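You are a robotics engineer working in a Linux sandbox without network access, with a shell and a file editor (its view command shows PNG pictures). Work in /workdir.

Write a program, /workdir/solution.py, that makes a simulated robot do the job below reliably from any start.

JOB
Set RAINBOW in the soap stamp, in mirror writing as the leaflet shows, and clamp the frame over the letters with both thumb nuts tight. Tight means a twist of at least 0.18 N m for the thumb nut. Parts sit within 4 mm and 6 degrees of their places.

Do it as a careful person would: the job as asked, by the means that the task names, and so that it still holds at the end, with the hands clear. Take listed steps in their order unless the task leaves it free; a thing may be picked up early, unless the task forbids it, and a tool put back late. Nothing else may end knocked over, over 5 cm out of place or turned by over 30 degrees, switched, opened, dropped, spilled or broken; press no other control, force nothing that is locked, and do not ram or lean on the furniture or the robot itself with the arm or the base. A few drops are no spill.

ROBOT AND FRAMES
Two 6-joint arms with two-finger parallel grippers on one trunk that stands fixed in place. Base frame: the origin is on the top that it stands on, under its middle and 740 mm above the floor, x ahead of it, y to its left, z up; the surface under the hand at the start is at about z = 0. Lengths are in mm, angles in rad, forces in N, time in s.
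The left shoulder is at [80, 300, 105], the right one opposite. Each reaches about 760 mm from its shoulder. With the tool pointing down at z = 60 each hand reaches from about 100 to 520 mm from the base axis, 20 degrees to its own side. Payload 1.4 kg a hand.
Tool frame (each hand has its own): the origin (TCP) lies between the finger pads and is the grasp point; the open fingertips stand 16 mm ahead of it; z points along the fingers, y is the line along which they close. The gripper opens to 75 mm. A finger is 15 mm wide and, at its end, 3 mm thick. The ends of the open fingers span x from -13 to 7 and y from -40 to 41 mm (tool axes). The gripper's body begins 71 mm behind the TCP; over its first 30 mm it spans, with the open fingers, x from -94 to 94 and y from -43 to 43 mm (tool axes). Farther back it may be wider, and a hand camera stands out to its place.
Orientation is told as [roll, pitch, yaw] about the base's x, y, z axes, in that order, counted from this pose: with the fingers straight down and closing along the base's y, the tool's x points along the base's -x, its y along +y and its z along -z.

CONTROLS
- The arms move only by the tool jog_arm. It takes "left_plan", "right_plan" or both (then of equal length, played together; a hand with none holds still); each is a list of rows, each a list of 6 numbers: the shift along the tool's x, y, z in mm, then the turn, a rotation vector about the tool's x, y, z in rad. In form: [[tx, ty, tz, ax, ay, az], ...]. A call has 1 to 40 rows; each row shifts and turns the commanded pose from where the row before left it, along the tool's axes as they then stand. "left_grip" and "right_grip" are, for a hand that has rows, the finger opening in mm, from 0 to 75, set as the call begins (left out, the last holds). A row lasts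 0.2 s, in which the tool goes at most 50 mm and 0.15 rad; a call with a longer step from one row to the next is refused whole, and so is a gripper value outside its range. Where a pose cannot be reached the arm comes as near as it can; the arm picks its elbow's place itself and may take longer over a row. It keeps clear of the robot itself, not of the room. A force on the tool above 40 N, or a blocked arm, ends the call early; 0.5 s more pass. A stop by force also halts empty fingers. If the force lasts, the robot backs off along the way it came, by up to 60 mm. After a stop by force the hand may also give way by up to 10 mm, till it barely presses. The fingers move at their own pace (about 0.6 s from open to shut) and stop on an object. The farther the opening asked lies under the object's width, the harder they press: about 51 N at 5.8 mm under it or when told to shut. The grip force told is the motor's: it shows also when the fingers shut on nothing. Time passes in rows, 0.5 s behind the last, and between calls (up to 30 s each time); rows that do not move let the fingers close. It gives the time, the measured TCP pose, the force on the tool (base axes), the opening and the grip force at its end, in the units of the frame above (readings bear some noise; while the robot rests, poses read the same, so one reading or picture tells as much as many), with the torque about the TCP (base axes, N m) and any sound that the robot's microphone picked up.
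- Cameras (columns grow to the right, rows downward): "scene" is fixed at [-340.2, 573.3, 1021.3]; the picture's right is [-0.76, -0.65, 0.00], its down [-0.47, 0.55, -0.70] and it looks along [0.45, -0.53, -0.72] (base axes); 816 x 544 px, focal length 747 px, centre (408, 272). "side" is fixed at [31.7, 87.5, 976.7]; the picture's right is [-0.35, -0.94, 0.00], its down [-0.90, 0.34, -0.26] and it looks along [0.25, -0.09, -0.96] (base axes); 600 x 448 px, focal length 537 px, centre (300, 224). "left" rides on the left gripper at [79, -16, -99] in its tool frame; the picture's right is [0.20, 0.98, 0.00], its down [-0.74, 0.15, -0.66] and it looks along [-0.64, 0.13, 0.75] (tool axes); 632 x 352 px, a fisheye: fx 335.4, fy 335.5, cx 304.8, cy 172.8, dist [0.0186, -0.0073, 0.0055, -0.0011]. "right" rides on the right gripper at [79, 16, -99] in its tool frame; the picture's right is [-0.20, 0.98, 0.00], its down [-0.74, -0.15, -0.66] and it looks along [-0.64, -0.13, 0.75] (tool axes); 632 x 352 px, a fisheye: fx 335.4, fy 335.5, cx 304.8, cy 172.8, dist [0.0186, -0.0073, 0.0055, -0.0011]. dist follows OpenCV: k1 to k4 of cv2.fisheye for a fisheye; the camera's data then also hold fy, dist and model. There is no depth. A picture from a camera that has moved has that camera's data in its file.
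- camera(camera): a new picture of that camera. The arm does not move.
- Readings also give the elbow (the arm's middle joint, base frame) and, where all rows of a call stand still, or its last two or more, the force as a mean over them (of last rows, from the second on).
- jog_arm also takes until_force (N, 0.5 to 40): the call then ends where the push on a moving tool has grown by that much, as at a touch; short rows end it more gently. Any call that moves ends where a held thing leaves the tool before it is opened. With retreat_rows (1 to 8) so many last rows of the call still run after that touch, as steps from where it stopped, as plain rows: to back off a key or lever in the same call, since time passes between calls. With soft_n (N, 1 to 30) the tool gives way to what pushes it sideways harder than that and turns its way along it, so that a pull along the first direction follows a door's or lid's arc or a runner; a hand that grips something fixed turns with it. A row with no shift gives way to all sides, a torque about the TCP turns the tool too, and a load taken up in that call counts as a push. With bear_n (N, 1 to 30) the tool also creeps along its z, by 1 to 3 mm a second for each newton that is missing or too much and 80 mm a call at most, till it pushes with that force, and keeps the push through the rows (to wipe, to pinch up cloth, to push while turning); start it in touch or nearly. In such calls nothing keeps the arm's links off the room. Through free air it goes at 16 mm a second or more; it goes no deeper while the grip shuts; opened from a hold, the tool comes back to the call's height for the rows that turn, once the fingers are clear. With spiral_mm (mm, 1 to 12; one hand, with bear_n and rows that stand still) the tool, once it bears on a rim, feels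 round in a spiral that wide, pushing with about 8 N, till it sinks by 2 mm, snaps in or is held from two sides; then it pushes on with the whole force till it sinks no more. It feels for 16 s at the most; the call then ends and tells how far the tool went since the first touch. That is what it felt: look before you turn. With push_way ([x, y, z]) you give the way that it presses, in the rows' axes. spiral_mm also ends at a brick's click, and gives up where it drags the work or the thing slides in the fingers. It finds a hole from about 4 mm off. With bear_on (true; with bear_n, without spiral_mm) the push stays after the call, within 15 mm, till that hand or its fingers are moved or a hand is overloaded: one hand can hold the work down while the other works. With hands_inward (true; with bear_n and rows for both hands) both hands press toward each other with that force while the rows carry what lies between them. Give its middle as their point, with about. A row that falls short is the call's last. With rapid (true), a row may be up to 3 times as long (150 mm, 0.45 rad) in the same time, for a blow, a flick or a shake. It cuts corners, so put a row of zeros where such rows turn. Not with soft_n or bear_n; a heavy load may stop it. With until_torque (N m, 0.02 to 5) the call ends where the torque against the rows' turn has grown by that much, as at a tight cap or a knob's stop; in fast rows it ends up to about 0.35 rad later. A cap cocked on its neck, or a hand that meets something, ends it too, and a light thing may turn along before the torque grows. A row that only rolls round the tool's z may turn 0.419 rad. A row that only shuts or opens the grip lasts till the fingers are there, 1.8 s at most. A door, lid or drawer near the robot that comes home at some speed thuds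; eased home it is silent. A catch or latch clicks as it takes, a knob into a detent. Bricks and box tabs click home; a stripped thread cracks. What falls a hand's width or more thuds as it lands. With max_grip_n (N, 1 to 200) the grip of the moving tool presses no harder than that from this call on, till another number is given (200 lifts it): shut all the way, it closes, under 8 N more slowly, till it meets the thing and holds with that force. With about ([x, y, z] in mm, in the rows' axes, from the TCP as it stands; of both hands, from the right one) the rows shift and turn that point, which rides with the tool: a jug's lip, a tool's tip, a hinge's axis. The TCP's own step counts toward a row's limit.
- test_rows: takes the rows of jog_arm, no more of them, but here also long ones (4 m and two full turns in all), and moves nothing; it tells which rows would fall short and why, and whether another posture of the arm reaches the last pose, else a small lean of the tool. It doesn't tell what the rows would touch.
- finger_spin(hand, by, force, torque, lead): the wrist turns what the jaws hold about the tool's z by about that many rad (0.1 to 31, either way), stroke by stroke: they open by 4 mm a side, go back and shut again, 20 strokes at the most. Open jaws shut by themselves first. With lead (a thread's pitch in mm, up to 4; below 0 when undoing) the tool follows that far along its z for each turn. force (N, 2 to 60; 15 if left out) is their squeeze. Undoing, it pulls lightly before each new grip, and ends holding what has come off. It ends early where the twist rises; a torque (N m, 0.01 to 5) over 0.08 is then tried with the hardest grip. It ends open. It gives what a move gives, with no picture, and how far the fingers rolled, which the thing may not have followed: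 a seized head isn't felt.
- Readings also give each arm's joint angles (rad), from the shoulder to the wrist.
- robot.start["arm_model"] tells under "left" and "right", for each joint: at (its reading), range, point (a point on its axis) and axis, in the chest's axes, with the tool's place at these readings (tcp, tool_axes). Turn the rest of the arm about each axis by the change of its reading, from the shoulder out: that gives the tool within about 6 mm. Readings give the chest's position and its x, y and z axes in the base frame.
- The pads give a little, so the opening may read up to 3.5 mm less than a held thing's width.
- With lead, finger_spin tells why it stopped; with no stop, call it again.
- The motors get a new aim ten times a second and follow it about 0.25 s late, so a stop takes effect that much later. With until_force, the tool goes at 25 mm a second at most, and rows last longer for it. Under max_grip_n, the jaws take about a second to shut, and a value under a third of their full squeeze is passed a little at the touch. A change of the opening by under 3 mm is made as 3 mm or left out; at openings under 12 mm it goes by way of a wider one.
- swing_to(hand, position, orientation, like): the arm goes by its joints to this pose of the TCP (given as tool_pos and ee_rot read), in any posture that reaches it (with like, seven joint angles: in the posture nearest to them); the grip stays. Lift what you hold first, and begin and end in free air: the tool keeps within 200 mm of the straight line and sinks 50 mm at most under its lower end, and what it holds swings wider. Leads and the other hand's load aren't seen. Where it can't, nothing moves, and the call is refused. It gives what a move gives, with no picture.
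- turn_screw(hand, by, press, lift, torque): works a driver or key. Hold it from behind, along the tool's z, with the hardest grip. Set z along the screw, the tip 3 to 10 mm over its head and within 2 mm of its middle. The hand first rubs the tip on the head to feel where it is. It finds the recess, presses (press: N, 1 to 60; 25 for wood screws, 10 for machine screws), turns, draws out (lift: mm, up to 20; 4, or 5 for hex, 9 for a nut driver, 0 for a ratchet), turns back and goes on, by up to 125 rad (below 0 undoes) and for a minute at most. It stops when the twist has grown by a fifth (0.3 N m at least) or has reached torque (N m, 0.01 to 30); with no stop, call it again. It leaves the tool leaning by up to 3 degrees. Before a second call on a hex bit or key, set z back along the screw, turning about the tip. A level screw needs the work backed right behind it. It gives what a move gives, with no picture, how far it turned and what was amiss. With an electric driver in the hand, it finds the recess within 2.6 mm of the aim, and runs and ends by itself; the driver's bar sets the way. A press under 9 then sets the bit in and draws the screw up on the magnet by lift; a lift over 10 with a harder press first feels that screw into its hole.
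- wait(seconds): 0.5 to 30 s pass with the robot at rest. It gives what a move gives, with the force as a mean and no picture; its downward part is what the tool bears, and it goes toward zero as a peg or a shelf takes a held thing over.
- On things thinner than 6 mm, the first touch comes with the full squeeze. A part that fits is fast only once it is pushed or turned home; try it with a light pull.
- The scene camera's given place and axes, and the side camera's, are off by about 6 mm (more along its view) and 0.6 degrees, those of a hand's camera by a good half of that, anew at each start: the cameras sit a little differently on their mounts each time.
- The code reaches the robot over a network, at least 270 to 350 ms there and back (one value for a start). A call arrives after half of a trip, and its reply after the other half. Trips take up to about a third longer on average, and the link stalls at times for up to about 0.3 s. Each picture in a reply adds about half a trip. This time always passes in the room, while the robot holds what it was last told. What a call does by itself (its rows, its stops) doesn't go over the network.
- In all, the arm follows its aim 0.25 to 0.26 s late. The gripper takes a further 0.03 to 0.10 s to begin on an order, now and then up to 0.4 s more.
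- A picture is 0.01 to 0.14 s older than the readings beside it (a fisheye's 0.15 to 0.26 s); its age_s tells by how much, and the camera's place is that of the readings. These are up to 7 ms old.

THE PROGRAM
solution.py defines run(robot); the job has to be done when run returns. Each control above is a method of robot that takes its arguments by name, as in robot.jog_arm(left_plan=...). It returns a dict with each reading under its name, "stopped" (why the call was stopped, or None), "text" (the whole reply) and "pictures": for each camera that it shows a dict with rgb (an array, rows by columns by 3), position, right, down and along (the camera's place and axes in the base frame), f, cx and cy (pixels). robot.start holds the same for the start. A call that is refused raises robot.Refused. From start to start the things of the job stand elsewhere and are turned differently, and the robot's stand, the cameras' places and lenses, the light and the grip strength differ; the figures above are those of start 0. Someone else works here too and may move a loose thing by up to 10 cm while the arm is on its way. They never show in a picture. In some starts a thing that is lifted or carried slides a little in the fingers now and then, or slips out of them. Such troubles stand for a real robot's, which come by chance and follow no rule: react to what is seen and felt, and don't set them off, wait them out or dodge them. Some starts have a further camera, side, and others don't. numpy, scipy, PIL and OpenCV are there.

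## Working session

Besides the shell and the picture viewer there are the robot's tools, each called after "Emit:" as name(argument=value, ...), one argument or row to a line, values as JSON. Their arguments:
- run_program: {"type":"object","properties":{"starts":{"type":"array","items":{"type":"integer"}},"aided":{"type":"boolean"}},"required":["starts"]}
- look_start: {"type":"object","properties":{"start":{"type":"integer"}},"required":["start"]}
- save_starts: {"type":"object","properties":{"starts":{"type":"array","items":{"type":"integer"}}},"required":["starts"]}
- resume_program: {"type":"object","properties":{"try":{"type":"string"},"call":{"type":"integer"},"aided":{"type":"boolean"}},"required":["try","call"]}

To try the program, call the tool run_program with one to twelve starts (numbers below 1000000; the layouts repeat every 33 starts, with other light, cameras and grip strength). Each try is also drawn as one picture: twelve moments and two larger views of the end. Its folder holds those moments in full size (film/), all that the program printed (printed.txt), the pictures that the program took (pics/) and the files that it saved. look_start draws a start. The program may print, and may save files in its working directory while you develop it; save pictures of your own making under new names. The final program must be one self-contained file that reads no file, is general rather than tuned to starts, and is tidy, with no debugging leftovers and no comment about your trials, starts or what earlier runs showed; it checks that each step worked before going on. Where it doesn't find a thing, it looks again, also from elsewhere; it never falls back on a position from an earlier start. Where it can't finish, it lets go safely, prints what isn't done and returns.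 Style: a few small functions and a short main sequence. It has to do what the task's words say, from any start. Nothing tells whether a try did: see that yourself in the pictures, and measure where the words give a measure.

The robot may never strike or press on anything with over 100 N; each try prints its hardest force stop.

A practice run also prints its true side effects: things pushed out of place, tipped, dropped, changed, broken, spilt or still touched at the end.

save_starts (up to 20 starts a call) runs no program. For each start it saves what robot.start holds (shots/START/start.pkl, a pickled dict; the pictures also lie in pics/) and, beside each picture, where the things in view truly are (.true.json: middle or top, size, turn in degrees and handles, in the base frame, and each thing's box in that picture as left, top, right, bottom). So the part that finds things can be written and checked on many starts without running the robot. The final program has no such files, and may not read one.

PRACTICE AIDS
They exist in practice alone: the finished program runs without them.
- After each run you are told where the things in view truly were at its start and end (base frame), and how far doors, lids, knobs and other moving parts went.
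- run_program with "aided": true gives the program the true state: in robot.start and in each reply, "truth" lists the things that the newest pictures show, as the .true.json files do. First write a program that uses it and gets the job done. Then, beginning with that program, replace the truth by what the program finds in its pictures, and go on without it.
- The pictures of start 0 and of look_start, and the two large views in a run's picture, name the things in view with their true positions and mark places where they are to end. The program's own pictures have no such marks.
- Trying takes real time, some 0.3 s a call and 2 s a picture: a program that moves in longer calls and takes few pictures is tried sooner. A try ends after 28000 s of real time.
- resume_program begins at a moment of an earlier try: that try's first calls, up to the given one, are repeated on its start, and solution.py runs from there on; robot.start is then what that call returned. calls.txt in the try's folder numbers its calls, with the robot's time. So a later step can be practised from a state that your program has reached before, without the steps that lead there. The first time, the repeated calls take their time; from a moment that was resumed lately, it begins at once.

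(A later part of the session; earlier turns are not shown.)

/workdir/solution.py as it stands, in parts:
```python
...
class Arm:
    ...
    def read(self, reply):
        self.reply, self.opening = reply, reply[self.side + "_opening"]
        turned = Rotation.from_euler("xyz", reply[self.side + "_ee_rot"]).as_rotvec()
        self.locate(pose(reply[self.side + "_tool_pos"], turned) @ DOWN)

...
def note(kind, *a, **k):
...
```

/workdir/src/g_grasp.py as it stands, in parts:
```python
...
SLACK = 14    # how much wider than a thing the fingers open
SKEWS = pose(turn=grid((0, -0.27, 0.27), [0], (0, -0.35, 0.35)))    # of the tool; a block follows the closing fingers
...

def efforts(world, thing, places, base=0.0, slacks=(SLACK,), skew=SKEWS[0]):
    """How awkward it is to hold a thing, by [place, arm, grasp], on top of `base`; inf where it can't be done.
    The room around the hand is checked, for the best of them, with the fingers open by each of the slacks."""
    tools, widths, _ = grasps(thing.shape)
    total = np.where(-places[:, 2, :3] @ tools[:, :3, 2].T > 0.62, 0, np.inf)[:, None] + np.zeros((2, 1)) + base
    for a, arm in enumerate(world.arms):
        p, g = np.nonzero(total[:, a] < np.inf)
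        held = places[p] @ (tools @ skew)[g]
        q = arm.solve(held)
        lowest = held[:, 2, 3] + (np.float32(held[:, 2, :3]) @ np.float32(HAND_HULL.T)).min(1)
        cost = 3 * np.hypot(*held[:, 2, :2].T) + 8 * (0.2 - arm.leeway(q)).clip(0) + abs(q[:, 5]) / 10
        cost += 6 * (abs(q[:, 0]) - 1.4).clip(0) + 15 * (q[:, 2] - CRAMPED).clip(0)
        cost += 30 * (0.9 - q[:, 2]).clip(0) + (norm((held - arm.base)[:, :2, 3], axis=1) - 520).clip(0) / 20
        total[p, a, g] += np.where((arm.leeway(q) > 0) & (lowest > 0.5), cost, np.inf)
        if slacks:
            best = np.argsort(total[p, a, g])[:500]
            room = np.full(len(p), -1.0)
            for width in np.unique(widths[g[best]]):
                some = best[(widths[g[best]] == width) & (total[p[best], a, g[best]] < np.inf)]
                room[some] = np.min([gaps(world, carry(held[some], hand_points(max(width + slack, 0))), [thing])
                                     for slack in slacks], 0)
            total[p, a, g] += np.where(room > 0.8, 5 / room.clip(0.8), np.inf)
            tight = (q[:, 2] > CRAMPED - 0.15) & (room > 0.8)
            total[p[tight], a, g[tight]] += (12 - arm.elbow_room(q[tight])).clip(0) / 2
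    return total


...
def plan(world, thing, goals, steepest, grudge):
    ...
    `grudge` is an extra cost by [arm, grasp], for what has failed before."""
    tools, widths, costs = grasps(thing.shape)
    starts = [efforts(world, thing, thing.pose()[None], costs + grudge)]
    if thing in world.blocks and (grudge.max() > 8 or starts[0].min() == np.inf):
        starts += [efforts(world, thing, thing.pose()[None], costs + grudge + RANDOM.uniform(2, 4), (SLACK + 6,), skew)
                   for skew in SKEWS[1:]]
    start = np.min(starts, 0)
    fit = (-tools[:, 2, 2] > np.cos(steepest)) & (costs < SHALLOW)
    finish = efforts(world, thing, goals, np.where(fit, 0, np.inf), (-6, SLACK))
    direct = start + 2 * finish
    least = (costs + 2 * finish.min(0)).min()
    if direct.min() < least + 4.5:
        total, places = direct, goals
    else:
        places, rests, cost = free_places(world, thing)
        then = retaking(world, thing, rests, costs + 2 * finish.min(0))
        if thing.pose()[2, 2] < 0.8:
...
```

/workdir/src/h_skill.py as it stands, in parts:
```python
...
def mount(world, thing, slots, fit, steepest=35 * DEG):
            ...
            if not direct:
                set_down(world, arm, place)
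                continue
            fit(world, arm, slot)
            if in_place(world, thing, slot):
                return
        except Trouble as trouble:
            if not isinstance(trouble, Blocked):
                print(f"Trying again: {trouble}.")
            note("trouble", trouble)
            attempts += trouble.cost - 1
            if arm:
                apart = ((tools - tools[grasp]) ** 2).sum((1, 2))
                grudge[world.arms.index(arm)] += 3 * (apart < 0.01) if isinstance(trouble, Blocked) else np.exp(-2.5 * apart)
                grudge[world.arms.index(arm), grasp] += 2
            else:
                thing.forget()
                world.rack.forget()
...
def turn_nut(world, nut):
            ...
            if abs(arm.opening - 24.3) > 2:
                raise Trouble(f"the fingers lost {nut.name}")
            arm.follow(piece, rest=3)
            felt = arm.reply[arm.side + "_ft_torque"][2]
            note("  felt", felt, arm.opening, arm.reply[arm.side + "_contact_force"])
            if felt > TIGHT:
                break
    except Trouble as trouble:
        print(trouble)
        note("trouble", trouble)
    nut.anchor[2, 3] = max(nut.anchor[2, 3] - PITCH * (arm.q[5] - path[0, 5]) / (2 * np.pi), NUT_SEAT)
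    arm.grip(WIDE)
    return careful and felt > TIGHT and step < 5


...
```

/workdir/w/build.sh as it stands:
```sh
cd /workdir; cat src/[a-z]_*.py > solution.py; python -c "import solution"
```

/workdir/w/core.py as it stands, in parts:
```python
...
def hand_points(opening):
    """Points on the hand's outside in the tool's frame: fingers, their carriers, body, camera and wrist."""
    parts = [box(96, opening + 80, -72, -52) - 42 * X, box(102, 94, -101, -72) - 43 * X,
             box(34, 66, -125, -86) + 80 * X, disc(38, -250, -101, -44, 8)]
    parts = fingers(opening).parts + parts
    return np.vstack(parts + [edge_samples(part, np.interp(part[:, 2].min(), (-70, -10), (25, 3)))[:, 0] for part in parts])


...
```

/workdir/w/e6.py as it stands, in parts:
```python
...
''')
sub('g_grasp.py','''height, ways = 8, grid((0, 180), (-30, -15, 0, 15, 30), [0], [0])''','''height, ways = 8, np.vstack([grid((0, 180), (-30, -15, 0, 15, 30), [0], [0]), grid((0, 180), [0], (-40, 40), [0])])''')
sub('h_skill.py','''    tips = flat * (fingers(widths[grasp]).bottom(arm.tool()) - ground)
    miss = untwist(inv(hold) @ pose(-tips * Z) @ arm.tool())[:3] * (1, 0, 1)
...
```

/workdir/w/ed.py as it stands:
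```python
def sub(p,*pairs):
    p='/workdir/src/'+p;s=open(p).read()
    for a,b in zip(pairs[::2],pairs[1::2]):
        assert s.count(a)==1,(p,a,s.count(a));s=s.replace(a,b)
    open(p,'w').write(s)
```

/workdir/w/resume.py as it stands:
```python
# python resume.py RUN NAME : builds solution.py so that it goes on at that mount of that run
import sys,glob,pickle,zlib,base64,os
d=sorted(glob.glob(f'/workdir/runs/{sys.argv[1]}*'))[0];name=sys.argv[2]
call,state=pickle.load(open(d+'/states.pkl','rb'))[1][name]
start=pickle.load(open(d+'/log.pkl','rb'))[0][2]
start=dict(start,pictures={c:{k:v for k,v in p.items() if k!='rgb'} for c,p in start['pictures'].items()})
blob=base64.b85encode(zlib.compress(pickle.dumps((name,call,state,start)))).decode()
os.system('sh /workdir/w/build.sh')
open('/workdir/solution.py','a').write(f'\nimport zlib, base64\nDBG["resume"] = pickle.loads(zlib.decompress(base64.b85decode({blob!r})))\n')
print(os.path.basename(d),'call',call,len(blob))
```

View /workdir/runs/047_start64/film.png

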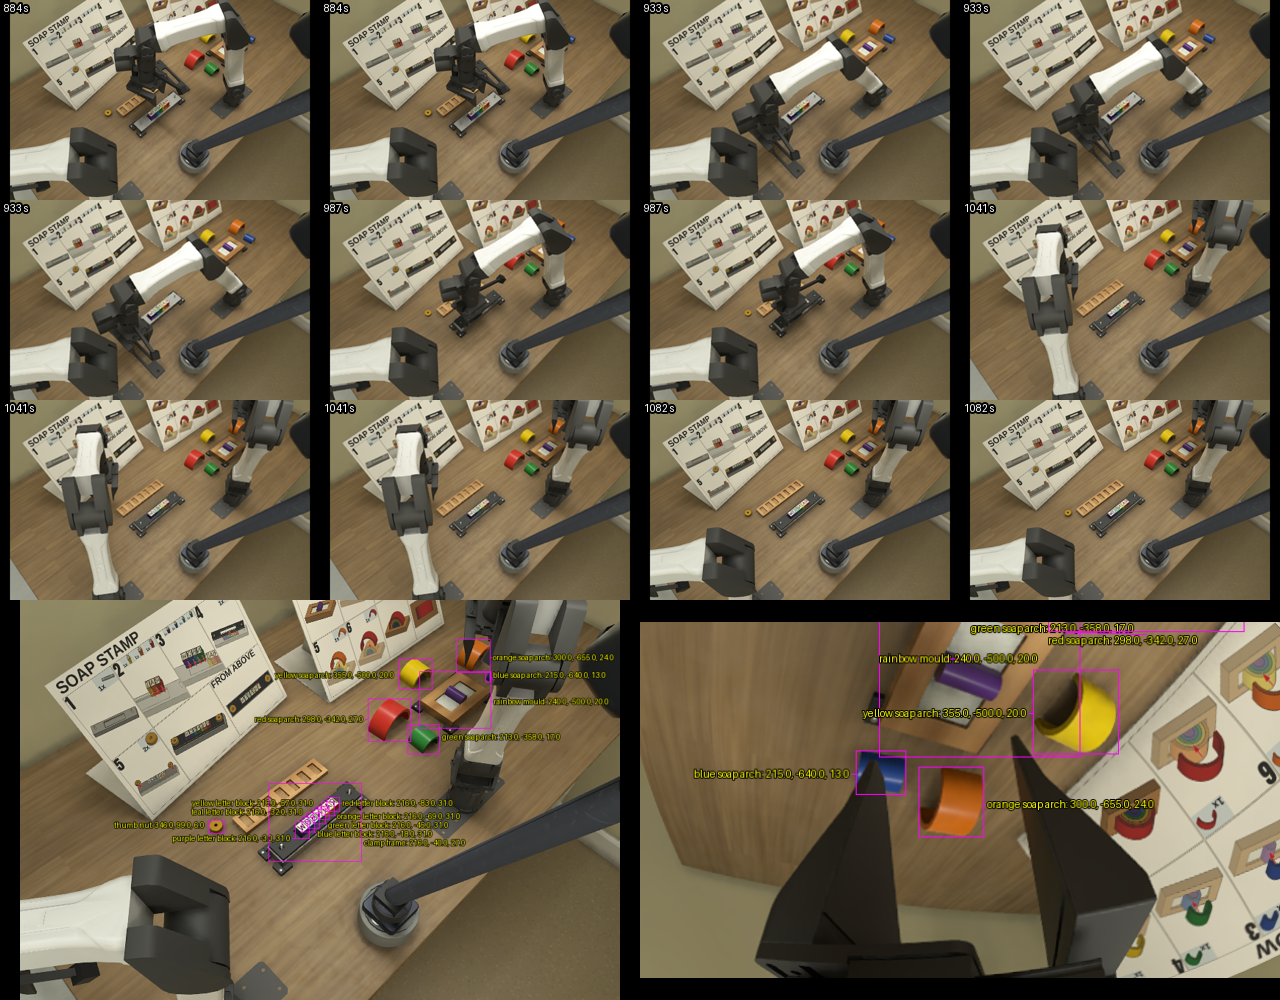

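```bash
cd /workdir/w; cp -r ../src src_old6; cat > e.py <<'E'
from ed import sub
sub('g_grasp.py','slacks=(SLACK,), skew=SKEWS[0]):','slacks=(SLACK,), skew=SKEWS[0], skip=None):',
 'hand_points(max(width + slack, 0))), [thing])','hand_points(max(width + slack, 0))), [thing, skip])',
 "np.where(fit, 0, np.inf), (-6, SLACK))","np.where(fit, 0, np.inf), (-6, SLACK), skip=world.frame)")
sub('h_skill.py','        print(trouble)\n','        print(f"Trying again: {trouble}.")\n')
E
python e.py; cat ed.py; python resume.py 047_start64 "nut 1"
```

```text
def sub(p,*pairs):
    p='/workdir/src/'+p;s=open(p).read()
    for a,b in zip(pairs[::2],pairs[1::2]):
        assert s.count(a)==1,(p,a,s.count(a));s=s.replace(a,b)
    open(p,'w').write(s)
047_start64 call 351 229217
```

Emit:
resume_program(
  try="047_start64",
  call=351,
  aided=true,
)

```text
start 64: the program ran to its end; ended at 2166 s after 413 calls; force stops 0; side effects: none; picture: runs/049_start64/film.png
truly, at the start (base frame, mm): red letter block middle [395.0, 84.0, 15.0], turned 79.0 degrees; orange letter block middle [386.0, -174.0, 18.0], turned 155.0 degrees; yellow letter block middle [232.0, 123.0, 15.0], turned -42.0 degrees; green letter block middle [217.0, 204.0, 15.0], turned -94.0 degrees; teal letter block middle [142.0, -166.0, 15.0], turned -36.0 degrees; blue letter block middle [385.0, -9.0, 15.0], turned 86.0 degrees; purple letter block middle [157.0, 156.0, 15.0], turned 33.0 degrees; clamp frame middle [313.0, -205.0, 4.0], turned -6.0 degrees; thumb nut middle [289.0, 233.0, 6.0], turned 148.0 degrees; thumb nut middle [346.0, 99.0, 6.0], turned 107.0 degrees; red soap arch middle [298.0, -342.0, 27.0], turned -86.0 degrees; green soap arch middle [213.0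, -358.0, 17.0], turned -94.0 degrees; yellow soap arch middle [355.0, -500.0, 20.0], turned -93.0 degrees; rainbow leaflet middle [529.0, -500.0, 133.0], turned -90.0 degrees; rainbow mould middle [240.0, -500.0, 20.0], turned -90.0 degrees; letter rack middle [315.0, -40.0, 6.0], turned -90.0 degrees
truly, at the end (base frame, mm): red letter block middle [217.0, -82.0, 30.0], turned -91.0 degrees; orange letter block middle [217.0, -68.0, 30.0], turned -91.0 degrees; yellow letter block middle [217.0, -56.0, 30.0], turned 89.0 degrees; green letter block middle [217.0, -44.0, 30.0], turned -91.0 degrees; teal letter block middle [217.0, -31.0, 30.0], turned -91.0 degrees; blue letter block middle [217.0, -17.0, 30.0], turned 89.0 degrees; purple letter block middle [218.0, -2.0, 30.0], turned -91.0 degrees; clamp frame middle [218.0, -41.0, 27.0], turned 89.0 degrees; thumb nut middle [218.0, 47.0, 37.0], turned 46.0 degrees; thumb nut middle [216.0, -129.0, 37.0], turned -87.0 degrees; rainbow mould middle [240.0, -500.0, 20.0], turned -90.0 degrees; green soap arch middle [213.0, -358.0, 17.0], turned -94.0 degrees; yellow soap arch middle [355.0, -500.0, 20.0], turned -93.0 degrees; red soap arch middle [298.0, -342.0, 27.0], turned -86.0 degrees; blue soap arch middle [215.0, -640.0, 13.0], turned -85.0 degrees; orange soap arch middle [300.0, -655.0, 24.0], turned -87.0 degrees
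RAINBOW is set and clamped.
cpu 27 MB 186
```

```bash
cd /workdir/w; cat > final.py <<'E'
# builds the final solution.py: no debug part, no note() statements
import ast,glob,sys
src=''.join(open(f).read() for f in sorted(glob.glob('/workdir/src/[a-y]_*.py')))
lines=src.split('\n');drop=set()
for n in ast.walk(ast.parse(src)):
    if isinstance(n,ast.Expr) and isinstance(n.value,ast.Call) and getattr(n.value.func,'id','')=='note':
        drop|=set(range(n.lineno-1,n.end_lineno))
out='\n'.join(l for i,l in enumerate(lines) if i not in drop)
ast.parse(out);assert 'note(' not in out and 'truth' not in out
open(sys.argv[1] if len(sys.argv)>1 else '/workdir/solution.py','w').write(out)
print(len(out.split('\n')),'lines')
E
python final.py /tmp/final.py; python -m pyflakes /tmp/final.py 2>&1 | head -3; sh build.sh
```

```text
1556 lines
python3.13: No module named pyflakes
```

Emit:
run_program(
  starts=[66,69,71,75,76,80,82,84,86,90,93,94],
  aided=true,
)

```text
start 66: the program ran to its end; ended at 1923 s after 689 calls; force stops 0; side effects: none; picture: runs/050_start66/film.png
truly, at the start (base frame, mm): red letter block middle [395.0, -165.0, 15.0], turned 26.0 degrees; orange letter block middle [330.0, 1.0, 15.0], turned -125.0 degrees; yellow letter block middle [261.0, 106.0, 15.0], turned 154.0 degrees; green letter block middle [150.0, 113.0, 15.0], turned -136.0 degrees; teal letter block middle [381.0, -101.0, 15.0], turned 165.0 degrees; blue letter block middle [76.0, -103.0, 15.0], turned 0.0 degrees; purple letter block middle [217.0, 20.0, 15.0], turned 8.0 degrees; clamp frame middle [292.0, -329.0, 4.0], turned -5.0 degrees; thumb nut middle [306.0, 121.0, 6.0], turned 64.0 degrees; thumb nut middle [146.0, -212.0, 6.0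], turned 5.0 degrees; red soap arch middle [298.0, -442.0, 27.0], turned -86.0 degrees; letter rack middle [315.0, -140.0, 6.0], turned -90.0 degrees; stamp leaflet middle [552.0, -106.0, 133.0], turned -93.0 degrees; soap stamp body middle [217.0, -140.0, 20.0], turned -90.0 degrees; green soap arch middle [213.0, -458.0, 17.0], turned -94.0 degrees; yellow soap arch middle [355.0, -600.0, 20.0], turned -93.0 degrees
truly, at the end (base frame, mm): red letter block middle [217.0, -182.0, 30.0], turned -91.0 degrees; orange letter block middle [217.0, -169.0, 30.0], turned -91.0 degrees; yellow letter block middle [217.0, -157.0, 30.0], turned 89.0 degrees; green letter block middle [217.0, -145.0, 30.0], turned -91.0 degrees; teal letter block middle [217.0, -131.0, 30.0], turned -91.0 degrees; blue letter block middle [217.0, -118.0, 30.0], turned 89.0 degrees; purple letter block middle [218.0, -102.0, 30.0], turned -91.0 degrees; clamp frame middle [218.0, -141.0, 27.0], turned 89.0 degrees; thumb nut middle [218.0, -53.0, 37.0], turned 20.0 degrees; thumb nut middle [216.0, -229.0, 36.0], turned -89.0 degrees; green soap arch middle [213.0, -458.0, 17.0], turned -94.0 degrees; red soap arch middle [298.0, -442.0, 27.0], turned -86.0 degrees; rainbow mould middle [240.0, -600.0, 20.0], turned -90.0 degrees; yellow soap arch middle [355.0, -600.0, 20.0], turned -93.0 degrees; blue soap arch middle [215.0, -740.0, 13.0], turned -85.0 degrees; orange soap arch middle [300.0, -755.0, 24.0], turned -87.0 degrees
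Trying again: the fingers missed frame.
RAINBOW is set and clamped.
cpu 72 MB 272

start 69: the program ran to its end; ended at 2250 s after 776 calls; force stops 0; side effects: none; picture: runs/050_start69/film.png
truly, at the start (base frame, mm): red letter block middle [367.0, -333.0, 15.0], turned 3.0 degrees; orange letter block middle [176.0, 139.0, 15.0], turned -89.0 degrees; yellow letter block middle [157.0, -221.0, 15.0], turned 131.0 degrees; green letter block middle [387.0, 57.0, 15.0], turned -99.0 degrees; teal letter block middle [220.0, 190.0, 15.0], turned -120.0 degrees; blue letter block middle [420.0, -68.0, 15.0], turned 7.0 degrees; purple letter block middle [338.0, 127.0, 15.0], turned 51.0 degrees; clamp frame middle [308.0, -208.0, 4.0], turned 2.0 degrees; thumb nut middle [147.0, 32.0, 6.0], turned -16.0 degrees; thumb nut middle [86.0, 66.0, 6.0], turned 24.0 degrees; red soap arch middle [298.0, -342.0, 27.0], turned -86.0 degrees; green soap arch middle [213.0, -358.0, 17.0], turned -94.0 degrees; yellow soap arch middle [355.0, -500.0, 20.0], turned -93.0 degrees; rainbow leaflet middle [529.0, -500.0, 133.0], turned -90.0 degrees; rainbow mould middle [240.0, -500.0, 20.0], turned -90.0 degrees; letter rack middle [315.0, -40.0, 6.0], turned -90.0 degrees
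truly, at the end (base frame, mm): red letter block middle [217.0, -82.0, 30.0], turned -90.0 degrees; orange letter block middle [217.0, -69.0, 30.0], turned -91.0 degrees; yellow letter block middle [217.0, -57.0, 30.0], turned 89.0 degrees; green letter block middle [217.0, -44.0, 30.0], turned 89.0 degrees; teal letter block middle [217.0, -31.0, 30.0], turned -91.0 degrees; blue letter block middle [217.0, -17.0, 30.0], turned 89.0 degrees; purple letter block middle [218.0, -2.0, 30.0], turned -90.0 degrees; clamp frame middle [218.0, -40.0, 27.0], turned 89.0 degrees; thumb nut middle [216.0, -129.0, 36.0], turned 98.0 degrees; thumb nut middle [218.0, 47.0, 37.0], turned -14.0 degrees; rainbow mould middle [240.0, -500.0, 20.0], turned -90.0 degrees; green soap arch middle [213.0, -358.0, 17.0], turned -94.0 degrees; blue soap arch middle [215.0, -640.0, 13.0], turned -85.0 degrees; yellow soap arch middle [355.0, -500.0, 20.0], turned -93.0 degrees; red soap arch middle [298.0, -342.0, 27.0], turned -86.0 degrees; orange soap arch middle [300.0, -655.0, 24.0], turned -87.0 degrees
RAINBOW is set and clamped.
cpu 90 MB 276

start 71: the program ran to its end; ended at 2335 s after 790 calls; force stops 0; side effects: none; picture: runs/050_start71/film.png
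truly, at the start (base frame, mm): red letter block middle [421.0, -98.0, 15.0], turned -47.0 degrees; orange letter block middle [117.0, 219.0, 15.0], turned -17.0 degrees; yellow letter block middle [297.0, 318.0, 15.0], turned -131.0 degrees; green letter block middle [363.0, 246.0, 15.0], turned 127.0 degrees; teal letter block middle [425.0, 67.0, 15.0], turned -152.0 degrees; blue letter block middle [269.0, -159.0, 15.0], turned -94.0 degrees; purple letter block middle [385.0, 144.0, 15.0], turned 19.0 degrees; clamp frame middle [211.0, -92.0, 4.0], turned 2.0 degrees; thumb nut middle [301.0, 200.0, 6.0], turned -28.0 degrees; thumb nut middle [179.0, 292.0, 6.0], turned -167.0 degrees; red soap arch middle [298.0, -242.0, 27.0], turned -86.0 degrees; yellow soap arch middle [355.0, -400.0, 20.0], turned -93.0 degrees; rainbow leaflet middle [529.0, -400.0, 133.0], turned -90.0 degrees; green soap arch middle [213.0, -258.0, 17.0], turned -94.0 degrees; rainbow mould middle [240.0, -400.0, 20.0], turned -90.0 degrees; stamp leaflet middle [575.0, 83.0, 133.0], turned -91.0 degrees
truly, at the end (base frame, mm): red letter block middle [216.0, 18.0, 30.0], turned -90.0 degrees; orange letter block middle [217.0, 31.0, 30.0], turned -91.0 degrees; yellow letter block middle [217.0, 43.0, 30.0], turned -91.0 degrees; green letter block middle [217.0, 55.0, 30.0], turned 89.0 degrees; teal letter block middle [217.0, 69.0, 30.0], turned -91.0 degrees; blue letter block middle [217.0, 82.0, 30.0], turned -91.0 degrees; purple letter block middle [217.0, 98.0, 30.0], turned -91.0 degrees; clamp frame middle [217.0, 60.0, 27.0], turned 89.0 degrees; thumb nut middle [216.0, -29.0, 37.0], turned 88.0 degrees; thumb nut middle [218.0, 147.0, 37.0], turned 41.0 degrees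; blue soap arch middle [215.0, -540.0, 13.0], turned -85.0 degrees; rainbow mould middle [240.0, -400.0, 20.0], turned -90.0 degrees; orange soap arch middle [300.0, -555.0, 24.0], turned -87.0 degrees; yellow soap arch middle [355.0, -400.0, 20.0], turned -93.0 degrees; green soap arch middle [213.0, -258.0, 17.0], turned -94.0 degrees; red soap arch middle [298.0, -242.0, 27.0], turned -86.0 degrees
Trying again: R is not where it was.
RAINBOW is set and clamped.
cpu 102 MB 309

start 75: the program ran to its end; ended at 2037 s after 745 calls; force stops 0; side effects: none; picture: runs/050_start75/film.png
truly, at the start (base frame, mm): red letter block middle [321.0, -270.0, 18.0], turned 102.0 degrees; orange letter block middle [390.0, -2.0, 15.0], turned 28.0 degrees; yellow letter block middle [260.0, 143.0, 15.0], turned -55.0 degrees; green letter block middle [137.0, -18.0, 15.0], turned -32.0 degrees; teal letter block middle [275.0, 95.0, 15.0], turned -153.0 degrees; blue letter block middle [297.0, -14.0, 15.0], turned -82.0 degrees; purple letter block middle [167.0, 213.0, 15.0], turned 130.0 degrees; clamp frame middle [258.0, -217.0, 4.0], turned -16.0 degrees; thumb nut middle [65.0, 80.0, 6.0], turned -94.0 degrees; thumb nut middle [207.0, 121.0, 6.0], turned -30.0 degrees; red soap arch middle [298.0, -342.0, 27.0], turned -86.0 degrees; green soap arch middle [213.0, -358.0, 17.0], turned -94.0 degrees; yellow soap arch middle [355.0, -500.0, 20.0], turned -93.0 degrees; rainbow leaflet middle [529.0, -500.0, 133.0], turned -90.0 degrees; stamp leaflet middle [523.0, 33.0, 133.0], turned -92.0 degrees; rainbow mould middle [240.0, -500.0, 20.0], turned -90.0 degrees
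truly, at the end (base frame, mm): red letter block middle [217.0, -81.0, 30.0], turned -91.0 degrees; orange letter block middle [217.0, -68.0, 30.0], turned -91.0 degrees; yellow letter block middle [217.0, -56.0, 30.0], turned -91.0 degrees; green letter block middle [217.0, -44.0, 30.0], turned 89.0 degrees; teal letter block middle [217.0, -30.0, 30.0], turned -91.0 degrees; blue letter block middle [217.0, -17.0, 30.0], turned -91.0 degrees; purple letter block middle [218.0, -1.0, 30.0], turned -91.0 degrees; clamp frame middle [218.0, -40.0, 27.0], turned 89.0 degrees; thumb nut middle [218.0, 48.0, 37.0], turned -22.0 degrees; thumb nut middle [216.0, -128.0, 36.0], turned 145.0 degrees; rainbow mould middle [240.0, -500.0, 20.0], turned -90.0 degrees; green soap arch middle [213.0, -358.0, 17.0], turned -94.0 degrees; yellow soap arch middle [355.0, -500.0, 20.0], turned -93.0 degrees; blue soap arch middle [215.0, -640.0, 13.0], turned -85.0 degrees; red soap arch middle [298.0, -342.0, 27.0], turned -86.0 degrees; orange soap arch middle [300.0, -655.0, 24.0], turned -87.0 degrees
Trying again: the left arm was stopped: out of reach.
RAINBOW is set and clamped.
cpu 84 MB 272

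start 76: the program ran to its end; ended at 2200 s after 787 calls; force stops 0; side effects: none; picture: runs/050_start76/film.png
truly, at the start (base frame, mm): red letter block middle [367.0, 99.0, 15.0], turned 170.0 degrees; orange letter block middle [381.0, -264.0, 15.0], turned -123.0 degrees; yellow letter block middle [83.0, 146.0, 15.0], turned 173.0 degrees; green letter block middle [386.0, -108.0, 15.0], turned -72.0 degrees; teal letter block middle [155.0, -110.0, 15.0], turned 76.0 degrees; blue letter block middle [418.0, 135.0, 15.0], turned -173.0 degrees; purple letter block middle [250.0, 141.0, 15.0], turned -125.0 degrees; clamp frame middle [290.0, -212.0, 4.0], turned 0.0 degrees; thumb nut middle [382.0, 8.0, 6.0], turned -34.0 degrees; thumb nut middle [151.0, 257.0, 6.0], turned -10.0 degrees; red soap arch middle [298.0, -342.0, 27.0], turned -86.0 degrees; green soap arch middle [213.0, -358.0, 17.0], turned -94.0 degrees; yellow soap arch middle [355.0, -500.0, 20.0], turned -93.0 degrees; rainbow leaflet middle [529.0, -500.0, 133.0], turned -90.0 degrees; rainbow mould middle [240.0, -500.0, 20.0], turned -90.0 degrees; letter rack middle [315.0, -40.0, 6.0], turned -90.0 degrees
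truly, at the end (base frame, mm): red letter block middle [217.0, -80.0, 30.0], turned -91.0 degrees; orange letter block middle [217.0, -67.0, 30.0], turned -91.0 degrees; yellow letter block middle [217.0, -54.0, 30.0], turned -91.0 degrees; green letter block middle [217.0, -42.0, 30.0], turned -91.0 degrees; teal letter block middle [217.0, -29.0, 30.0], turned -91.0 degrees; blue letter block middle [217.0, -15.0, 30.0], turned -91.0 degrees; purple letter block middle [218.0, 0.0, 30.0], turned -91.0 degrees; clamp frame middle [218.0, -39.0, 27.0], turned 89.0 degrees; thumb nut middle [216.0, -127.0, 36.0], turned -174.0 degrees; thumb nut middle [218.0, 49.0, 37.0], turned -93.0 degrees; rainbow mould middle [240.0, -500.0, 20.0], turned -90.0 degrees; green soap arch middle [213.0, -358.0, 17.0], turned -94.0 degrees; red soap arch middle [298.0, -342.0, 27.0], turned -86.0 degrees; yellow soap arch middle [355.0, -500.0, 20.0], turned -93.0 degrees; blue soap arch middle [215.0, -640.0, 13.0], turned -85.0 degrees; orange soap arch middle [300.0, -655.0, 24.0], turned -87.0 degrees
Trying again: the right arm was stopped: out of reach.
Trying again: the right arm was stopped: out of reach.
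RAINBOW is set and clamped.
cpu 92 MB 272

start 80: the program ran to its end; ended at 2064 s after 735 calls; force stops 0; side effects: none; picture: runs/050_start80/film.png
truly, at the start (base frame, mm): red letter block middle [153.0, -46.0, 15.0], turned -34.0 degrees; orange letter block middle [428.0, 6.0, 15.0], turned -9.0 degrees; yellow letter block middle [425.0, -79.0, 15.0], turned -93.0 degrees; green letter block middle [109.0, 66.0, 15.0], turned 115.0 degrees; teal letter block middle [300.0, -176.0, 15.0], turned -7.0 degrees; blue letter block middle [284.0, 117.0, 15.0], turned 179.0 degrees; purple letter block middle [308.0, -263.0, 15.0], turned 114.0 degrees; clamp frame middle [290.0, -212.0, 4.0], turned 0.0 degrees; thumb nut middle [187.0, 184.0, 6.0], turned 150.0 degrees; thumb nut middle [124.0, -97.0, 6.0], turned 4.0 degrees; red soap arch middle [298.0, -342.0, 27.0], turned -86.0 degrees; green soap arch middle [213.0, -358.0, 17.0], turned -94.0 degrees; yellow soap arch middle [355.0, -500.0, 20.0], turned -93.0 degrees; rainbow leaflet middle [529.0, -500.0, 133.0], turned -90.0 degrees; rainbow mould middle [240.0, -500.0, 20.0], turned -90.0 degrees; letter rack middle [315.0, -40.0, 6.0], turned -90.0 degrees
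truly, at the end (base frame, mm): red letter block middle [217.0, -82.0, 30.0], turned -91.0 degrees; orange letter block middle [217.0, -69.0, 30.0], turned -91.0 degrees; yellow letter block middle [217.0, -57.0, 30.0], turned -91.0 degrees; green letter block middle [217.0, -45.0, 30.0], turned 89.0 degrees; teal letter block middle [218.0, -31.0, 30.0], turned -91.0 degrees; blue letter block middle [218.0, -18.0, 30.0], turned 89.0 degrees; purple letter block middle [218.0, -2.0, 30.0], turned -91.0 degrees; clamp frame middle [218.0, -41.0, 27.0], turned 89.0 degrees; thumb nut middle [218.0, 47.0, 37.0], turned 109.0 degrees; thumb nut middle [216.0, -129.0, 36.0], turned -142.0 degrees; rainbow mould middle [240.0, -500.0, 20.0], turned -90.0 degrees; green soap arch middle [213.0, -358.0, 17.0], turned -94.0 degrees; red soap arch middle [298.0, -342.0, 27.0], turned -86.0 degrees; yellow soap arch middle [355.0, -500.0, 20.0], turned -93.0 degrees; blue soap arch middle [215.0, -640.0, 13.0], turned -85.0 degrees; orange soap arch middle [300.0, -655.0, 24.0], turned -87.0 degrees
RAINBOW is set and clamped.
cpu 79 MB 272

start 82: the program ran to its end; ended at 2138 s after 748 calls; force stops 0; side effects: none; picture: runs/050_start82/film.png
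truly, at the start (base frame, mm): red letter block middle [384.0, 105.0, 15.0], turned 168.0 degrees; orange letter block middle [149.0, 286.0, 15.0], turned 74.0 degrees; yellow letter block middle [317.0, -102.0, 15.0], turned -100.0 degrees; green letter block middle [70.0, 119.0, 15.0], turned 156.0 degrees; teal letter block middle [375.0, 38.0, 15.0], turned 161.0 degrees; blue letter block middle [174.0, -94.0, 15.0], turned -167.0 degrees; purple letter block middle [262.0, 223.0, 15.0], turned -174.0 degrees; clamp frame middle [165.0, -135.0, 4.0], turned -6.0 degrees; thumb nut middle [325.0, 254.0, 6.0], turned -118.0 degrees; thumb nut middle [64.0, 178.0, 6.0], turned -90.0 degrees; red soap arch middle [298.0, -242.0, 27.0], turned -86.0 degrees; yellow soap arch middle [355.0, -400.0, 20.0], turned -93.0 degrees; rainbow leaflet middle [529.0, -400.0, 133.0], turned -90.0 degrees; stamp leaflet middle [532.0, 131.0, 133.0], turned -86.0 degrees; green soap arch middle [213.0, -258.0, 17.0], turned -94.0 degrees; rainbow mould middle [240.0, -400.0, 20.0], turned -90.0 degrees
truly, at the end (base frame, mm): red letter block middle [216.0, 19.0, 30.0], turned -90.0 degrees; orange letter block middle [216.0, 32.0, 30.0], turned -90.0 degrees; yellow letter block middle [216.0, 44.0, 30.0], turned -90.0 degrees; green letter block middle [217.0, 56.0, 30.0], turned -90.0 degrees; teal letter block middle [217.0, 70.0, 30.0], turned -91.0 degrees; blue letter block middle [217.0, 83.0, 30.0], turned -91.0 degrees; purple letter block middle [217.0, 99.0, 30.0], turned -91.0 degrees; clamp frame middle [217.0, 61.0, 27.0], turned -91.0 degrees; thumb nut middle [218.0, 149.0, 37.0], turned 149.0 degrees; thumb nut middle [216.0, -27.0, 37.0], turned -82.0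 degrees; blue soap arch middle [215.0, -540.0, 13.0], turned -85.0 degrees; rainbow mould middle [240.0, -400.0, 20.0], turned -90.0 degrees; orange soap arch middle [300.0, -555.0, 24.0], turned -87.0 degrees; yellow soap arch middle [355.0, -400.0, 20.0], turned -93.0 degrees; green soap arch middle [213.0, -258.0, 17.0], turned -94.0 degrees; red soap arch middle [298.0, -242.0, 27.0], turned -86.0 degrees
RAINBOW is set and clamped.
cpu 99 MB 268

start 84: the program ran to its end; ended at 2161 s after 793 calls; force stops 0; side effects: none; picture: runs/050_start84/film.png
truly, at the start (base frame, mm): red letter block middle [129.0, 138.0, 15.0], turned 2.0 degrees; orange letter block middle [357.0, -105.0, 15.0], turned 2.0 degrees; yellow letter block middle [264.0, 133.0, 15.0], turned -116.0 degrees; green letter block middle [90.0, -56.0, 15.0], turned -159.0 degrees; teal letter block middle [422.0, -127.0, 15.0], turned -122.0 degrees; blue letter block middle [387.0, -27.0, 15.0], turned -59.0 degrees; purple letter block middle [102.0, -171.0, 15.0], turned 11.0 degrees; clamp frame middle [265.0, -205.0, 4.0], turned 8.0 degrees; thumb nut middle [395.0, 32.0, 6.0], turned -127.0 degrees; thumb nut middle [264.0, 219.0, 6.0], turned -88.0 degrees; red soap arch middle [298.0, -342.0, 27.0], turned -86.0 degrees; green soap arch middle [213.0, -358.0, 17.0], turned -94.0 degrees; yellow soap arch middle [355.0, -500.0, 20.0], turned -93.0 degrees; rainbow leaflet middle [529.0, -500.0, 133.0], turned -90.0 degrees; rainbow mould middle [240.0, -500.0, 20.0], turned -90.0 degrees; letter rack middle [315.0, -40.0, 6.0], turned -90.0 degrees
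truly, at the end (base frame, mm): red letter block middle [217.0, -82.0, 30.0], turned -91.0 degrees; orange letter block middle [217.0, -69.0, 30.0], turned -91.0 degrees; yellow letter block middle [217.0, -57.0, 30.0], turned -90.0 degrees; green letter block middle [217.0, -45.0, 30.0], turned -90.0 degrees; teal letter block middle [217.0, -31.0, 30.0], turned -91.0 degrees; blue letter block middle [217.0, -18.0, 30.0], turned -91.0 degrees; purple letter block middle [218.0, -2.0, 30.0], turned -91.0 degrees; clamp frame middle [218.0, -40.0, 27.0], turned 89.0 degrees; thumb nut middle [216.0, -128.0, 36.0], turned 40.0 degrees; thumb nut middle [218.0, 48.0, 37.0], turned -129.0 degrees; rainbow mould middle [240.0, -500.0, 20.0], turned -90.0 degrees; green soap arch middle [213.0, -358.0, 17.0], turned -94.0 degrees; yellow soap arch middle [355.0, -500.0, 20.0], turned -93.0 degrees; blue soap arch middle [215.0, -640.0, 13.0], turned -85.0 degrees; red soap arch middle [298.0, -342.0, 27.0], turned -86.0 degrees; orange soap arch middle [300.0, -655.0, 24.0], turned -87.0 degrees
Trying again: the left arm was stopped: out of reach.
RAINBOW is set and clamped.
cpu 88 MB 272

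start 86: the program ran to its end; ended at 1910 s after 694 calls; force stops 0; side effects: none; picture: runs/050_start86/film.png
truly, at the start (base frame, mm): red letter block middle [425.0, -174.0, 15.0], turned 77.0 degrees; orange letter block middle [257.0, 74.0, 15.0], turned 77.0 degrees; yellow letter block middle [292.0, 22.0, 15.0], turned 160.0 degrees; green letter block middle [378.0, -221.0, 15.0], turned 162.0 degrees; teal letter block middle [171.0, 7.0, 15.0], turned -110.0 degrees; blue letter block middle [311.0, 84.0, 15.0], turned 130.0 degrees; purple letter block middle [250.0, 135.0, 15.0], turned -180.0 degrees; clamp frame middle [237.0, -337.0, 4.0], turned 179.0 degrees; thumb nut middle [420.0, -130.0, 6.0], turned -149.0 degrees; thumb nut middle [113.0, -13.0, 6.0], turned 86.0 degrees; red soap arch middle [298.0, -442.0, 27.0], turned -86.0 degrees; letter rack middle [315.0, -140.0, 6.0], turned -90.0 degrees; soap stamp body middle [217.0, -140.0, 20.0], turned -90.0 degrees; green soap arch middle [213.0, -458.0, 17.0], turned -94.0 degrees; stamp leaflet middle [570.0, -64.0, 133.0], turned -95.0 degrees; yellow soap arch middle [355.0, -600.0, 20.0], turned -93.0 degrees
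truly, at the end (base frame, mm): red letter block middle [217.0, -181.0, 30.0], turned -91.0 degrees; orange letter block middle [217.0, -167.0, 30.0], turned -91.0 degrees; yellow letter block middle [217.0, -155.0, 30.0], turned -91.0 degrees; green letter block middle [217.0, -143.0, 30.0], turned -92.0 degrees; teal letter block middle [217.0, -129.0, 30.0], turned -91.0 degrees; blue letter block middle [218.0, -116.0, 30.0], turned -92.0 degrees; purple letter block middle [218.0, -100.0, 30.0], turned -91.0 degrees; clamp frame middle [218.0, -139.0, 27.0], turned -91.0 degrees; thumb nut middle [216.0, -227.0, 37.0], turned 31.0 degrees; thumb nut middle [218.0, -51.0, 37.0], turned 44.0 degrees; green soap arch middle [213.0, -458.0, 17.0], turned -94.0 degrees; red soap arch middle [298.0, -442.0, 27.0], turned -86.0 degrees; rainbow mould middle [240.0, -600.0, 20.0], turned -90.0 degrees; yellow soap arch middle [355.0, -600.0, 20.0], turned -93.0 degrees; blue soap arch middle [215.0, -740.0, 13.0], turned -85.0 degrees; orange soap arch middle [300.0, -755.0, 24.0], turned -87.0 degrees
Trying again: frame is not where it was.
RAINBOW is set and clamped.
cpu 74 MB 271

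start 90: the program ran to its end; ended at 2265 s after 803 calls; force stops 0; side effects: none; picture: runs/050_start90/film.png
truly, at the start (base frame, mm): red letter block middle [107.0, 28.0, 15.0], turned 70.0 degrees; orange letter block middle [141.0, 290.0, 15.0], turned -131.0 degrees; yellow letter block middle [131.0, 155.0, 15.0], turned -173.0 degrees; green letter block middle [383.0, -49.0, 15.0], turned 17.0 degrees; teal letter block middle [141.0, -55.0, 15.0], turned 128.0 degrees; blue letter block middle [268.0, 205.0, 15.0], turned -176.0 degrees; purple letter block middle [314.0, 183.0, 15.0], turned 92.0 degrees; clamp frame middle [238.0, -153.0, 4.0], turned -8.0 degrees; thumb nut middle [221.0, 161.0, 6.0], turned -165.0 degrees; thumb nut middle [85.0, 147.0, 6.0], turned 22.0 degrees; red soap arch middle [298.0, -292.0, 27.0], turned -86.0 degrees; yellow soap arch middle [355.0, -450.0, 20.0], turned -93.0 degrees; rainbow leaflet middle [529.0, -450.0, 133.0], turned -90.0 degrees; green soap arch middle [213.0, -308.0, 17.0], turned -94.0 degrees; rainbow mould middle [240.0, -450.0, 20.0], turned -90.0 degrees; stamp leaflet middle [525.0, 15.0, 133.0], turned -94.0 degrees
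truly, at the end (base frame, mm): red letter block middle [217.0, -32.0, 30.0], turned -91.0 degrees; orange letter block middle [217.0, -18.0, 30.0], turned -91.0 degrees; yellow letter block middle [217.0, -6.0, 30.0], turned -91.0 degrees; green letter block middle [217.0, 6.0, 30.0], turned 89.0 degrees; teal letter block middle [217.0, 20.0, 30.0], turned -91.0 degrees; blue letter block middle [217.0, 34.0, 30.0], turned 89.0 degrees; purple letter block middle [218.0, 49.0, 30.0], turned -91.0 degrees; clamp frame middle [218.0, 9.0, 27.0], turned 89.0 degrees; thumb nut middle [216.0, -79.0, 36.0], turned 78.0 degrees; thumb nut middle [218.0, 97.0, 37.0], turned -11.0 degrees; rainbow mould middle [240.0, -450.0, 20.0], turned -90.0 degrees; blue soap arch middle [215.0, -590.0, 13.0], turned -85.0 degrees; orange soap arch middle [300.0, -605.0, 24.0], turned -87.0 degrees; yellow soap arch middle [355.0, -450.0, 20.0], turned -93.0 degrees; green soap arch middle [213.0, -308.0, 17.0], turned -94.0 degrees; red soap arch middle [298.0, -292.0, 27.0], turned -86.0 degrees
RAINBOW is set and clamped.
cpu 101 MB 269

start 93: the program ran to its end; ended at 2162 s after 783 calls; force stops 0; side effects: none; picture: runs/050_start93/film.png
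truly, at the start (base frame, mm): red letter block middle [332.0, 203.0, 15.0], turned 42.0 degrees; orange letter block middle [365.0, -190.0, 15.0], turned 134.0 degrees; yellow letter block middle [128.0, 11.0, 15.0], turned 47.0 degrees; green letter block middle [140.0, 189.0, 15.0], turned 52.0 degrees; teal letter block middle [241.0, -151.0, 15.0], turned -164.0 degrees; blue letter block middle [407.0, 35.0, 15.0], turned 179.0 degrees; purple letter block middle [240.0, 222.0, 15.0], turned -35.0 degrees; clamp frame middle [326.0, -84.0, 4.0], turned 1.0 degrees; thumb nut middle [330.0, 283.0, 6.0], turned 135.0 degrees; thumb nut middle [134.0, 262.0, 6.0], turned 159.0 degrees; red soap arch middle [298.0, -242.0, 27.0], turned -86.0 degrees; yellow soap arch middle [355.0, -400.0, 20.0], turned -93.0 degrees; rainbow leaflet middle [529.0, -400.0, 133.0], turned -90.0 degrees; green soap arch middle [213.0, -258.0, 17.0], turned -94.0 degrees; stamp leaflet middle [543.0, 116.0, 133.0], turned -91.0 degrees; rainbow mould middle [240.0, -400.0, 20.0], turned -90.0 degrees
truly, at the end (base frame, mm): red letter block middle [217.0, 17.0, 30.0], turned -91.0 degrees; orange letter block middle [217.0, 31.0, 30.0], turned -91.0 degrees; yellow letter block middle [217.0, 43.0, 30.0], turned 89.0 degrees; green letter block middle [217.0, 55.0, 30.0], turned 89.0 degrees; teal letter block middle [217.0, 68.0, 30.0], turned -91.0 degrees; blue letter block middle [217.0, 82.0, 30.0], turned -91.0 degrees; purple letter block middle [217.0, 97.0, 30.0], turned -91.0 degrees; clamp frame middle [217.0, 59.0, 27.0], turned 89.0 degrees; thumb nut middle [218.0, 147.0, 37.0], turned 16.0 degrees; thumb nut middle [216.0, -29.0, 37.0], turned 77.0 degrees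; rainbow mould middle [240.0, -400.0, 20.0], turned -90.0 degrees; blue soap arch middle [215.0, -540.0, 13.0], turned -85.0 degrees; orange soap arch middle [300.0, -555.0, 24.0], turned -87.0 degrees; yellow soap arch middle [355.0, -400.0, 20.0], turned -93.0 degrees; green soap arch middle [213.0, -258.0, 17.0], turned -94.0 degrees; red soap arch middle [298.0, -242.0, 27.0], turned -86.0 degrees
Trying again: the left arm was stopped: stopped in row 7 (left hand): the held thing left the tool; the commanded pose is now the measured one.
RAINBOW is set and clamped.
cpu 109 MB 272

start 94: the program ran to its end; ended at 2231 s after 773 calls; force stops 0; side effects: none; picture: runs/050_start94/film.png
truly, at the start (base frame, mm): red letter block middle [109.0, 160.0, 15.0], turned -120.0 degrees; orange letter block middle [284.0, 430.0, 15.0], turned 152.0 degrees; yellow letter block middle [235.0, 18.0, 5.0], turned -73.0 degrees; green letter block middle [107.0, 71.0, 15.0], turned 159.0 degrees; teal letter block middle [167.0, 188.0, 15.0], turned 36.0 degrees; blue letter block middle [126.0, 346.0, 15.0], turned -28.0 degrees; purple letter block middle [250.0, 327.0, 15.0], turned 10.0 degrees; clamp frame middle [400.0, 39.0, 4.0], turned -91.0 degrees; thumb nut middle [212.0, 460.0, 6.0], turned 78.0 degrees; thumb nut middle [374.0, 201.0, 6.0], turned 149.0 degrees; yellow soap arch middle [355.0, -300.0, 20.0], turned -93.0 degrees; rainbow leaflet middle [529.0, -300.0, 133.0], turned -90.0 degrees; rainbow mould middle [240.0, -300.0, 20.0], turned -90.0 degrees; red soap arch middle [298.0, -142.0, 27.0], turned -86.0 degrees; orange soap arch middle [300.0, -455.0, 24.0], turned -87.0 degrees; green soap arch middle [213.0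, -158.0, 17.0], turned -94.0 degrees
truly, at the end (base frame, mm): red letter block middle [216.0, 119.0, 30.0], turned -91.0 degrees; orange letter block middle [216.0, 132.0, 30.0], turned -91.0 degrees; yellow letter block middle [216.0, 145.0, 30.0], turned -91.0 degrees; green letter block middle [216.0, 157.0, 30.0], turned -91.0 degrees; teal letter block middle [217.0, 170.0, 30.0], turned -91.0 degrees; blue letter block middle [217.0, 184.0, 30.0], turned 89.0 degrees; purple letter block middle [217.0, 199.0, 30.0], turned -90.0 degrees; clamp frame middle [216.0, 161.0, 27.0], turned -91.0 degrees; thumb nut middle [218.0, 249.0, 37.0], turned -80.0 degrees; thumb nut middle [216.0, 73.0, 37.0], turned 39.0 degrees; blue soap arch middle [215.0, -440.0, 13.0], turned -85.0 degrees; orange soap arch middle [300.0, -455.0, 24.0], turned -87.0 degrees; rainbow mould middle [240.0, -300.0, 20.0], turned -90.0 degrees; yellow soap arch middle [355.0, -300.0, 20.0], turned -93.0 degrees; soap stamp body middle [217.0, 161.0, 20.0], turned -91.0 degrees; green soap arch middle [213.0, -158.0, 17.0], turned -94.0 degrees
RAINBOW is set and clamped.
cpu 116 MB 311
```

```bash
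cd /workdir/runs; for d in 050_*; do echo "== $d: $(grep -c '^plan' $d/dbg.txt) plans, $(grep -c '^trouble' $d/dbg.txt) troubles, taps $(grep -c '^tap' $d/dbg.txt), strokes $(grep -c '^stroke' $d/dbg.txt), pressed $(grep -c '^pressed' $d/dbg.txt)"; grep -E '^trouble' $d/dbg.txt | sort | uniq -c; done; cat ../w/strokes.py
```

```text
== 050_start66: 13 plans, 2 troubles, taps 4, strokes 21, pressed 8
      1 trouble the fingers missed frame
      1 trouble the robot is in the way of its right arm
== 050_start69: 13 plans, 0 troubles, taps 4, strokes 23, pressed 8
== 050_start71: 17 plans, 2 troubles, taps 4, strokes 22, pressed 8
      1 trouble R is not where it was
      1 trouble the robot is in the way of its right arm
== 050_start75: 14 plans, 2 troubles, taps 5, strokes 23, pressed 8
      1 trouble the left arm was stopped: out of reach
      1 trouble the robot is in the way of its left arm
== 050_start76: 16 plans, 3 troubles, taps 4, strokes 23, pressed 8
      2 trouble the right arm was stopped: out of reach
      1 trouble the robot is in the way of its right arm
== 050_start80: 13 plans, 0 troubles, taps 5, strokes 22, pressed 8
== 050_start82: 13 plans, 0 troubles, taps 5, strokes 22, pressed 8
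== 050_start84: 14 plans, 1 troubles, taps 4, strokes 23, pressed 8
      1 trouble the left arm was stopped: out of reach
== 050_start86: 12 plans, 1 troubles, taps 4, strokes 23, pressed 8
      1 trouble frame is not where it was
== 050_start90: 15 plans, 0 troubles, taps 4, strokes 23, pressed 9
== 050_start93: 15 plans, 2 troubles, taps 7, strokes 22, pressed 8
      1 trouble the left arm was stopped: stopped in row 7 (left hand): the held thing left the tool; the commanded pose is now the measured one
      1 trouble the robot is in the way of its right arm
== 050_start94: 15 plans, 0 troubles, taps 4, strokes 22, pressed 8
import sys,re,glob
for d in sorted(glob.glob(f'/workdir/runs/{sys.argv[1]}*')):
    print(d[-11:]);rows=[]
    for l in open(d+'/dbg.txt'):
        if l.startswith('stroke'):
            m=re.match(r'stroke nut (\d) (\w)\w+ (\d+) \[(.*?)\]',l);z=float(m[4].split()[2])
            t=re.search(r'thumb \[.*?, .*?, (.*?)\] yaw (\S+)',l)
            rows.append([m[1],f"{z:.1f}/{float(t[1])-6:.0f}" if t else f'{z:.1f}',[]])
        elif l.startswith('  felt'): rows[-1][2].append(float(l.split()[1]))
    for n in '12': print('  ',n,' '.join(f"{r[1]}"+(f"({len(r[2])}:{r[2][-1]:.2f})" if len(r[2])>1 or r[2] and r[2][0]>.2 else '') for r in rows if r[0]==n))
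```

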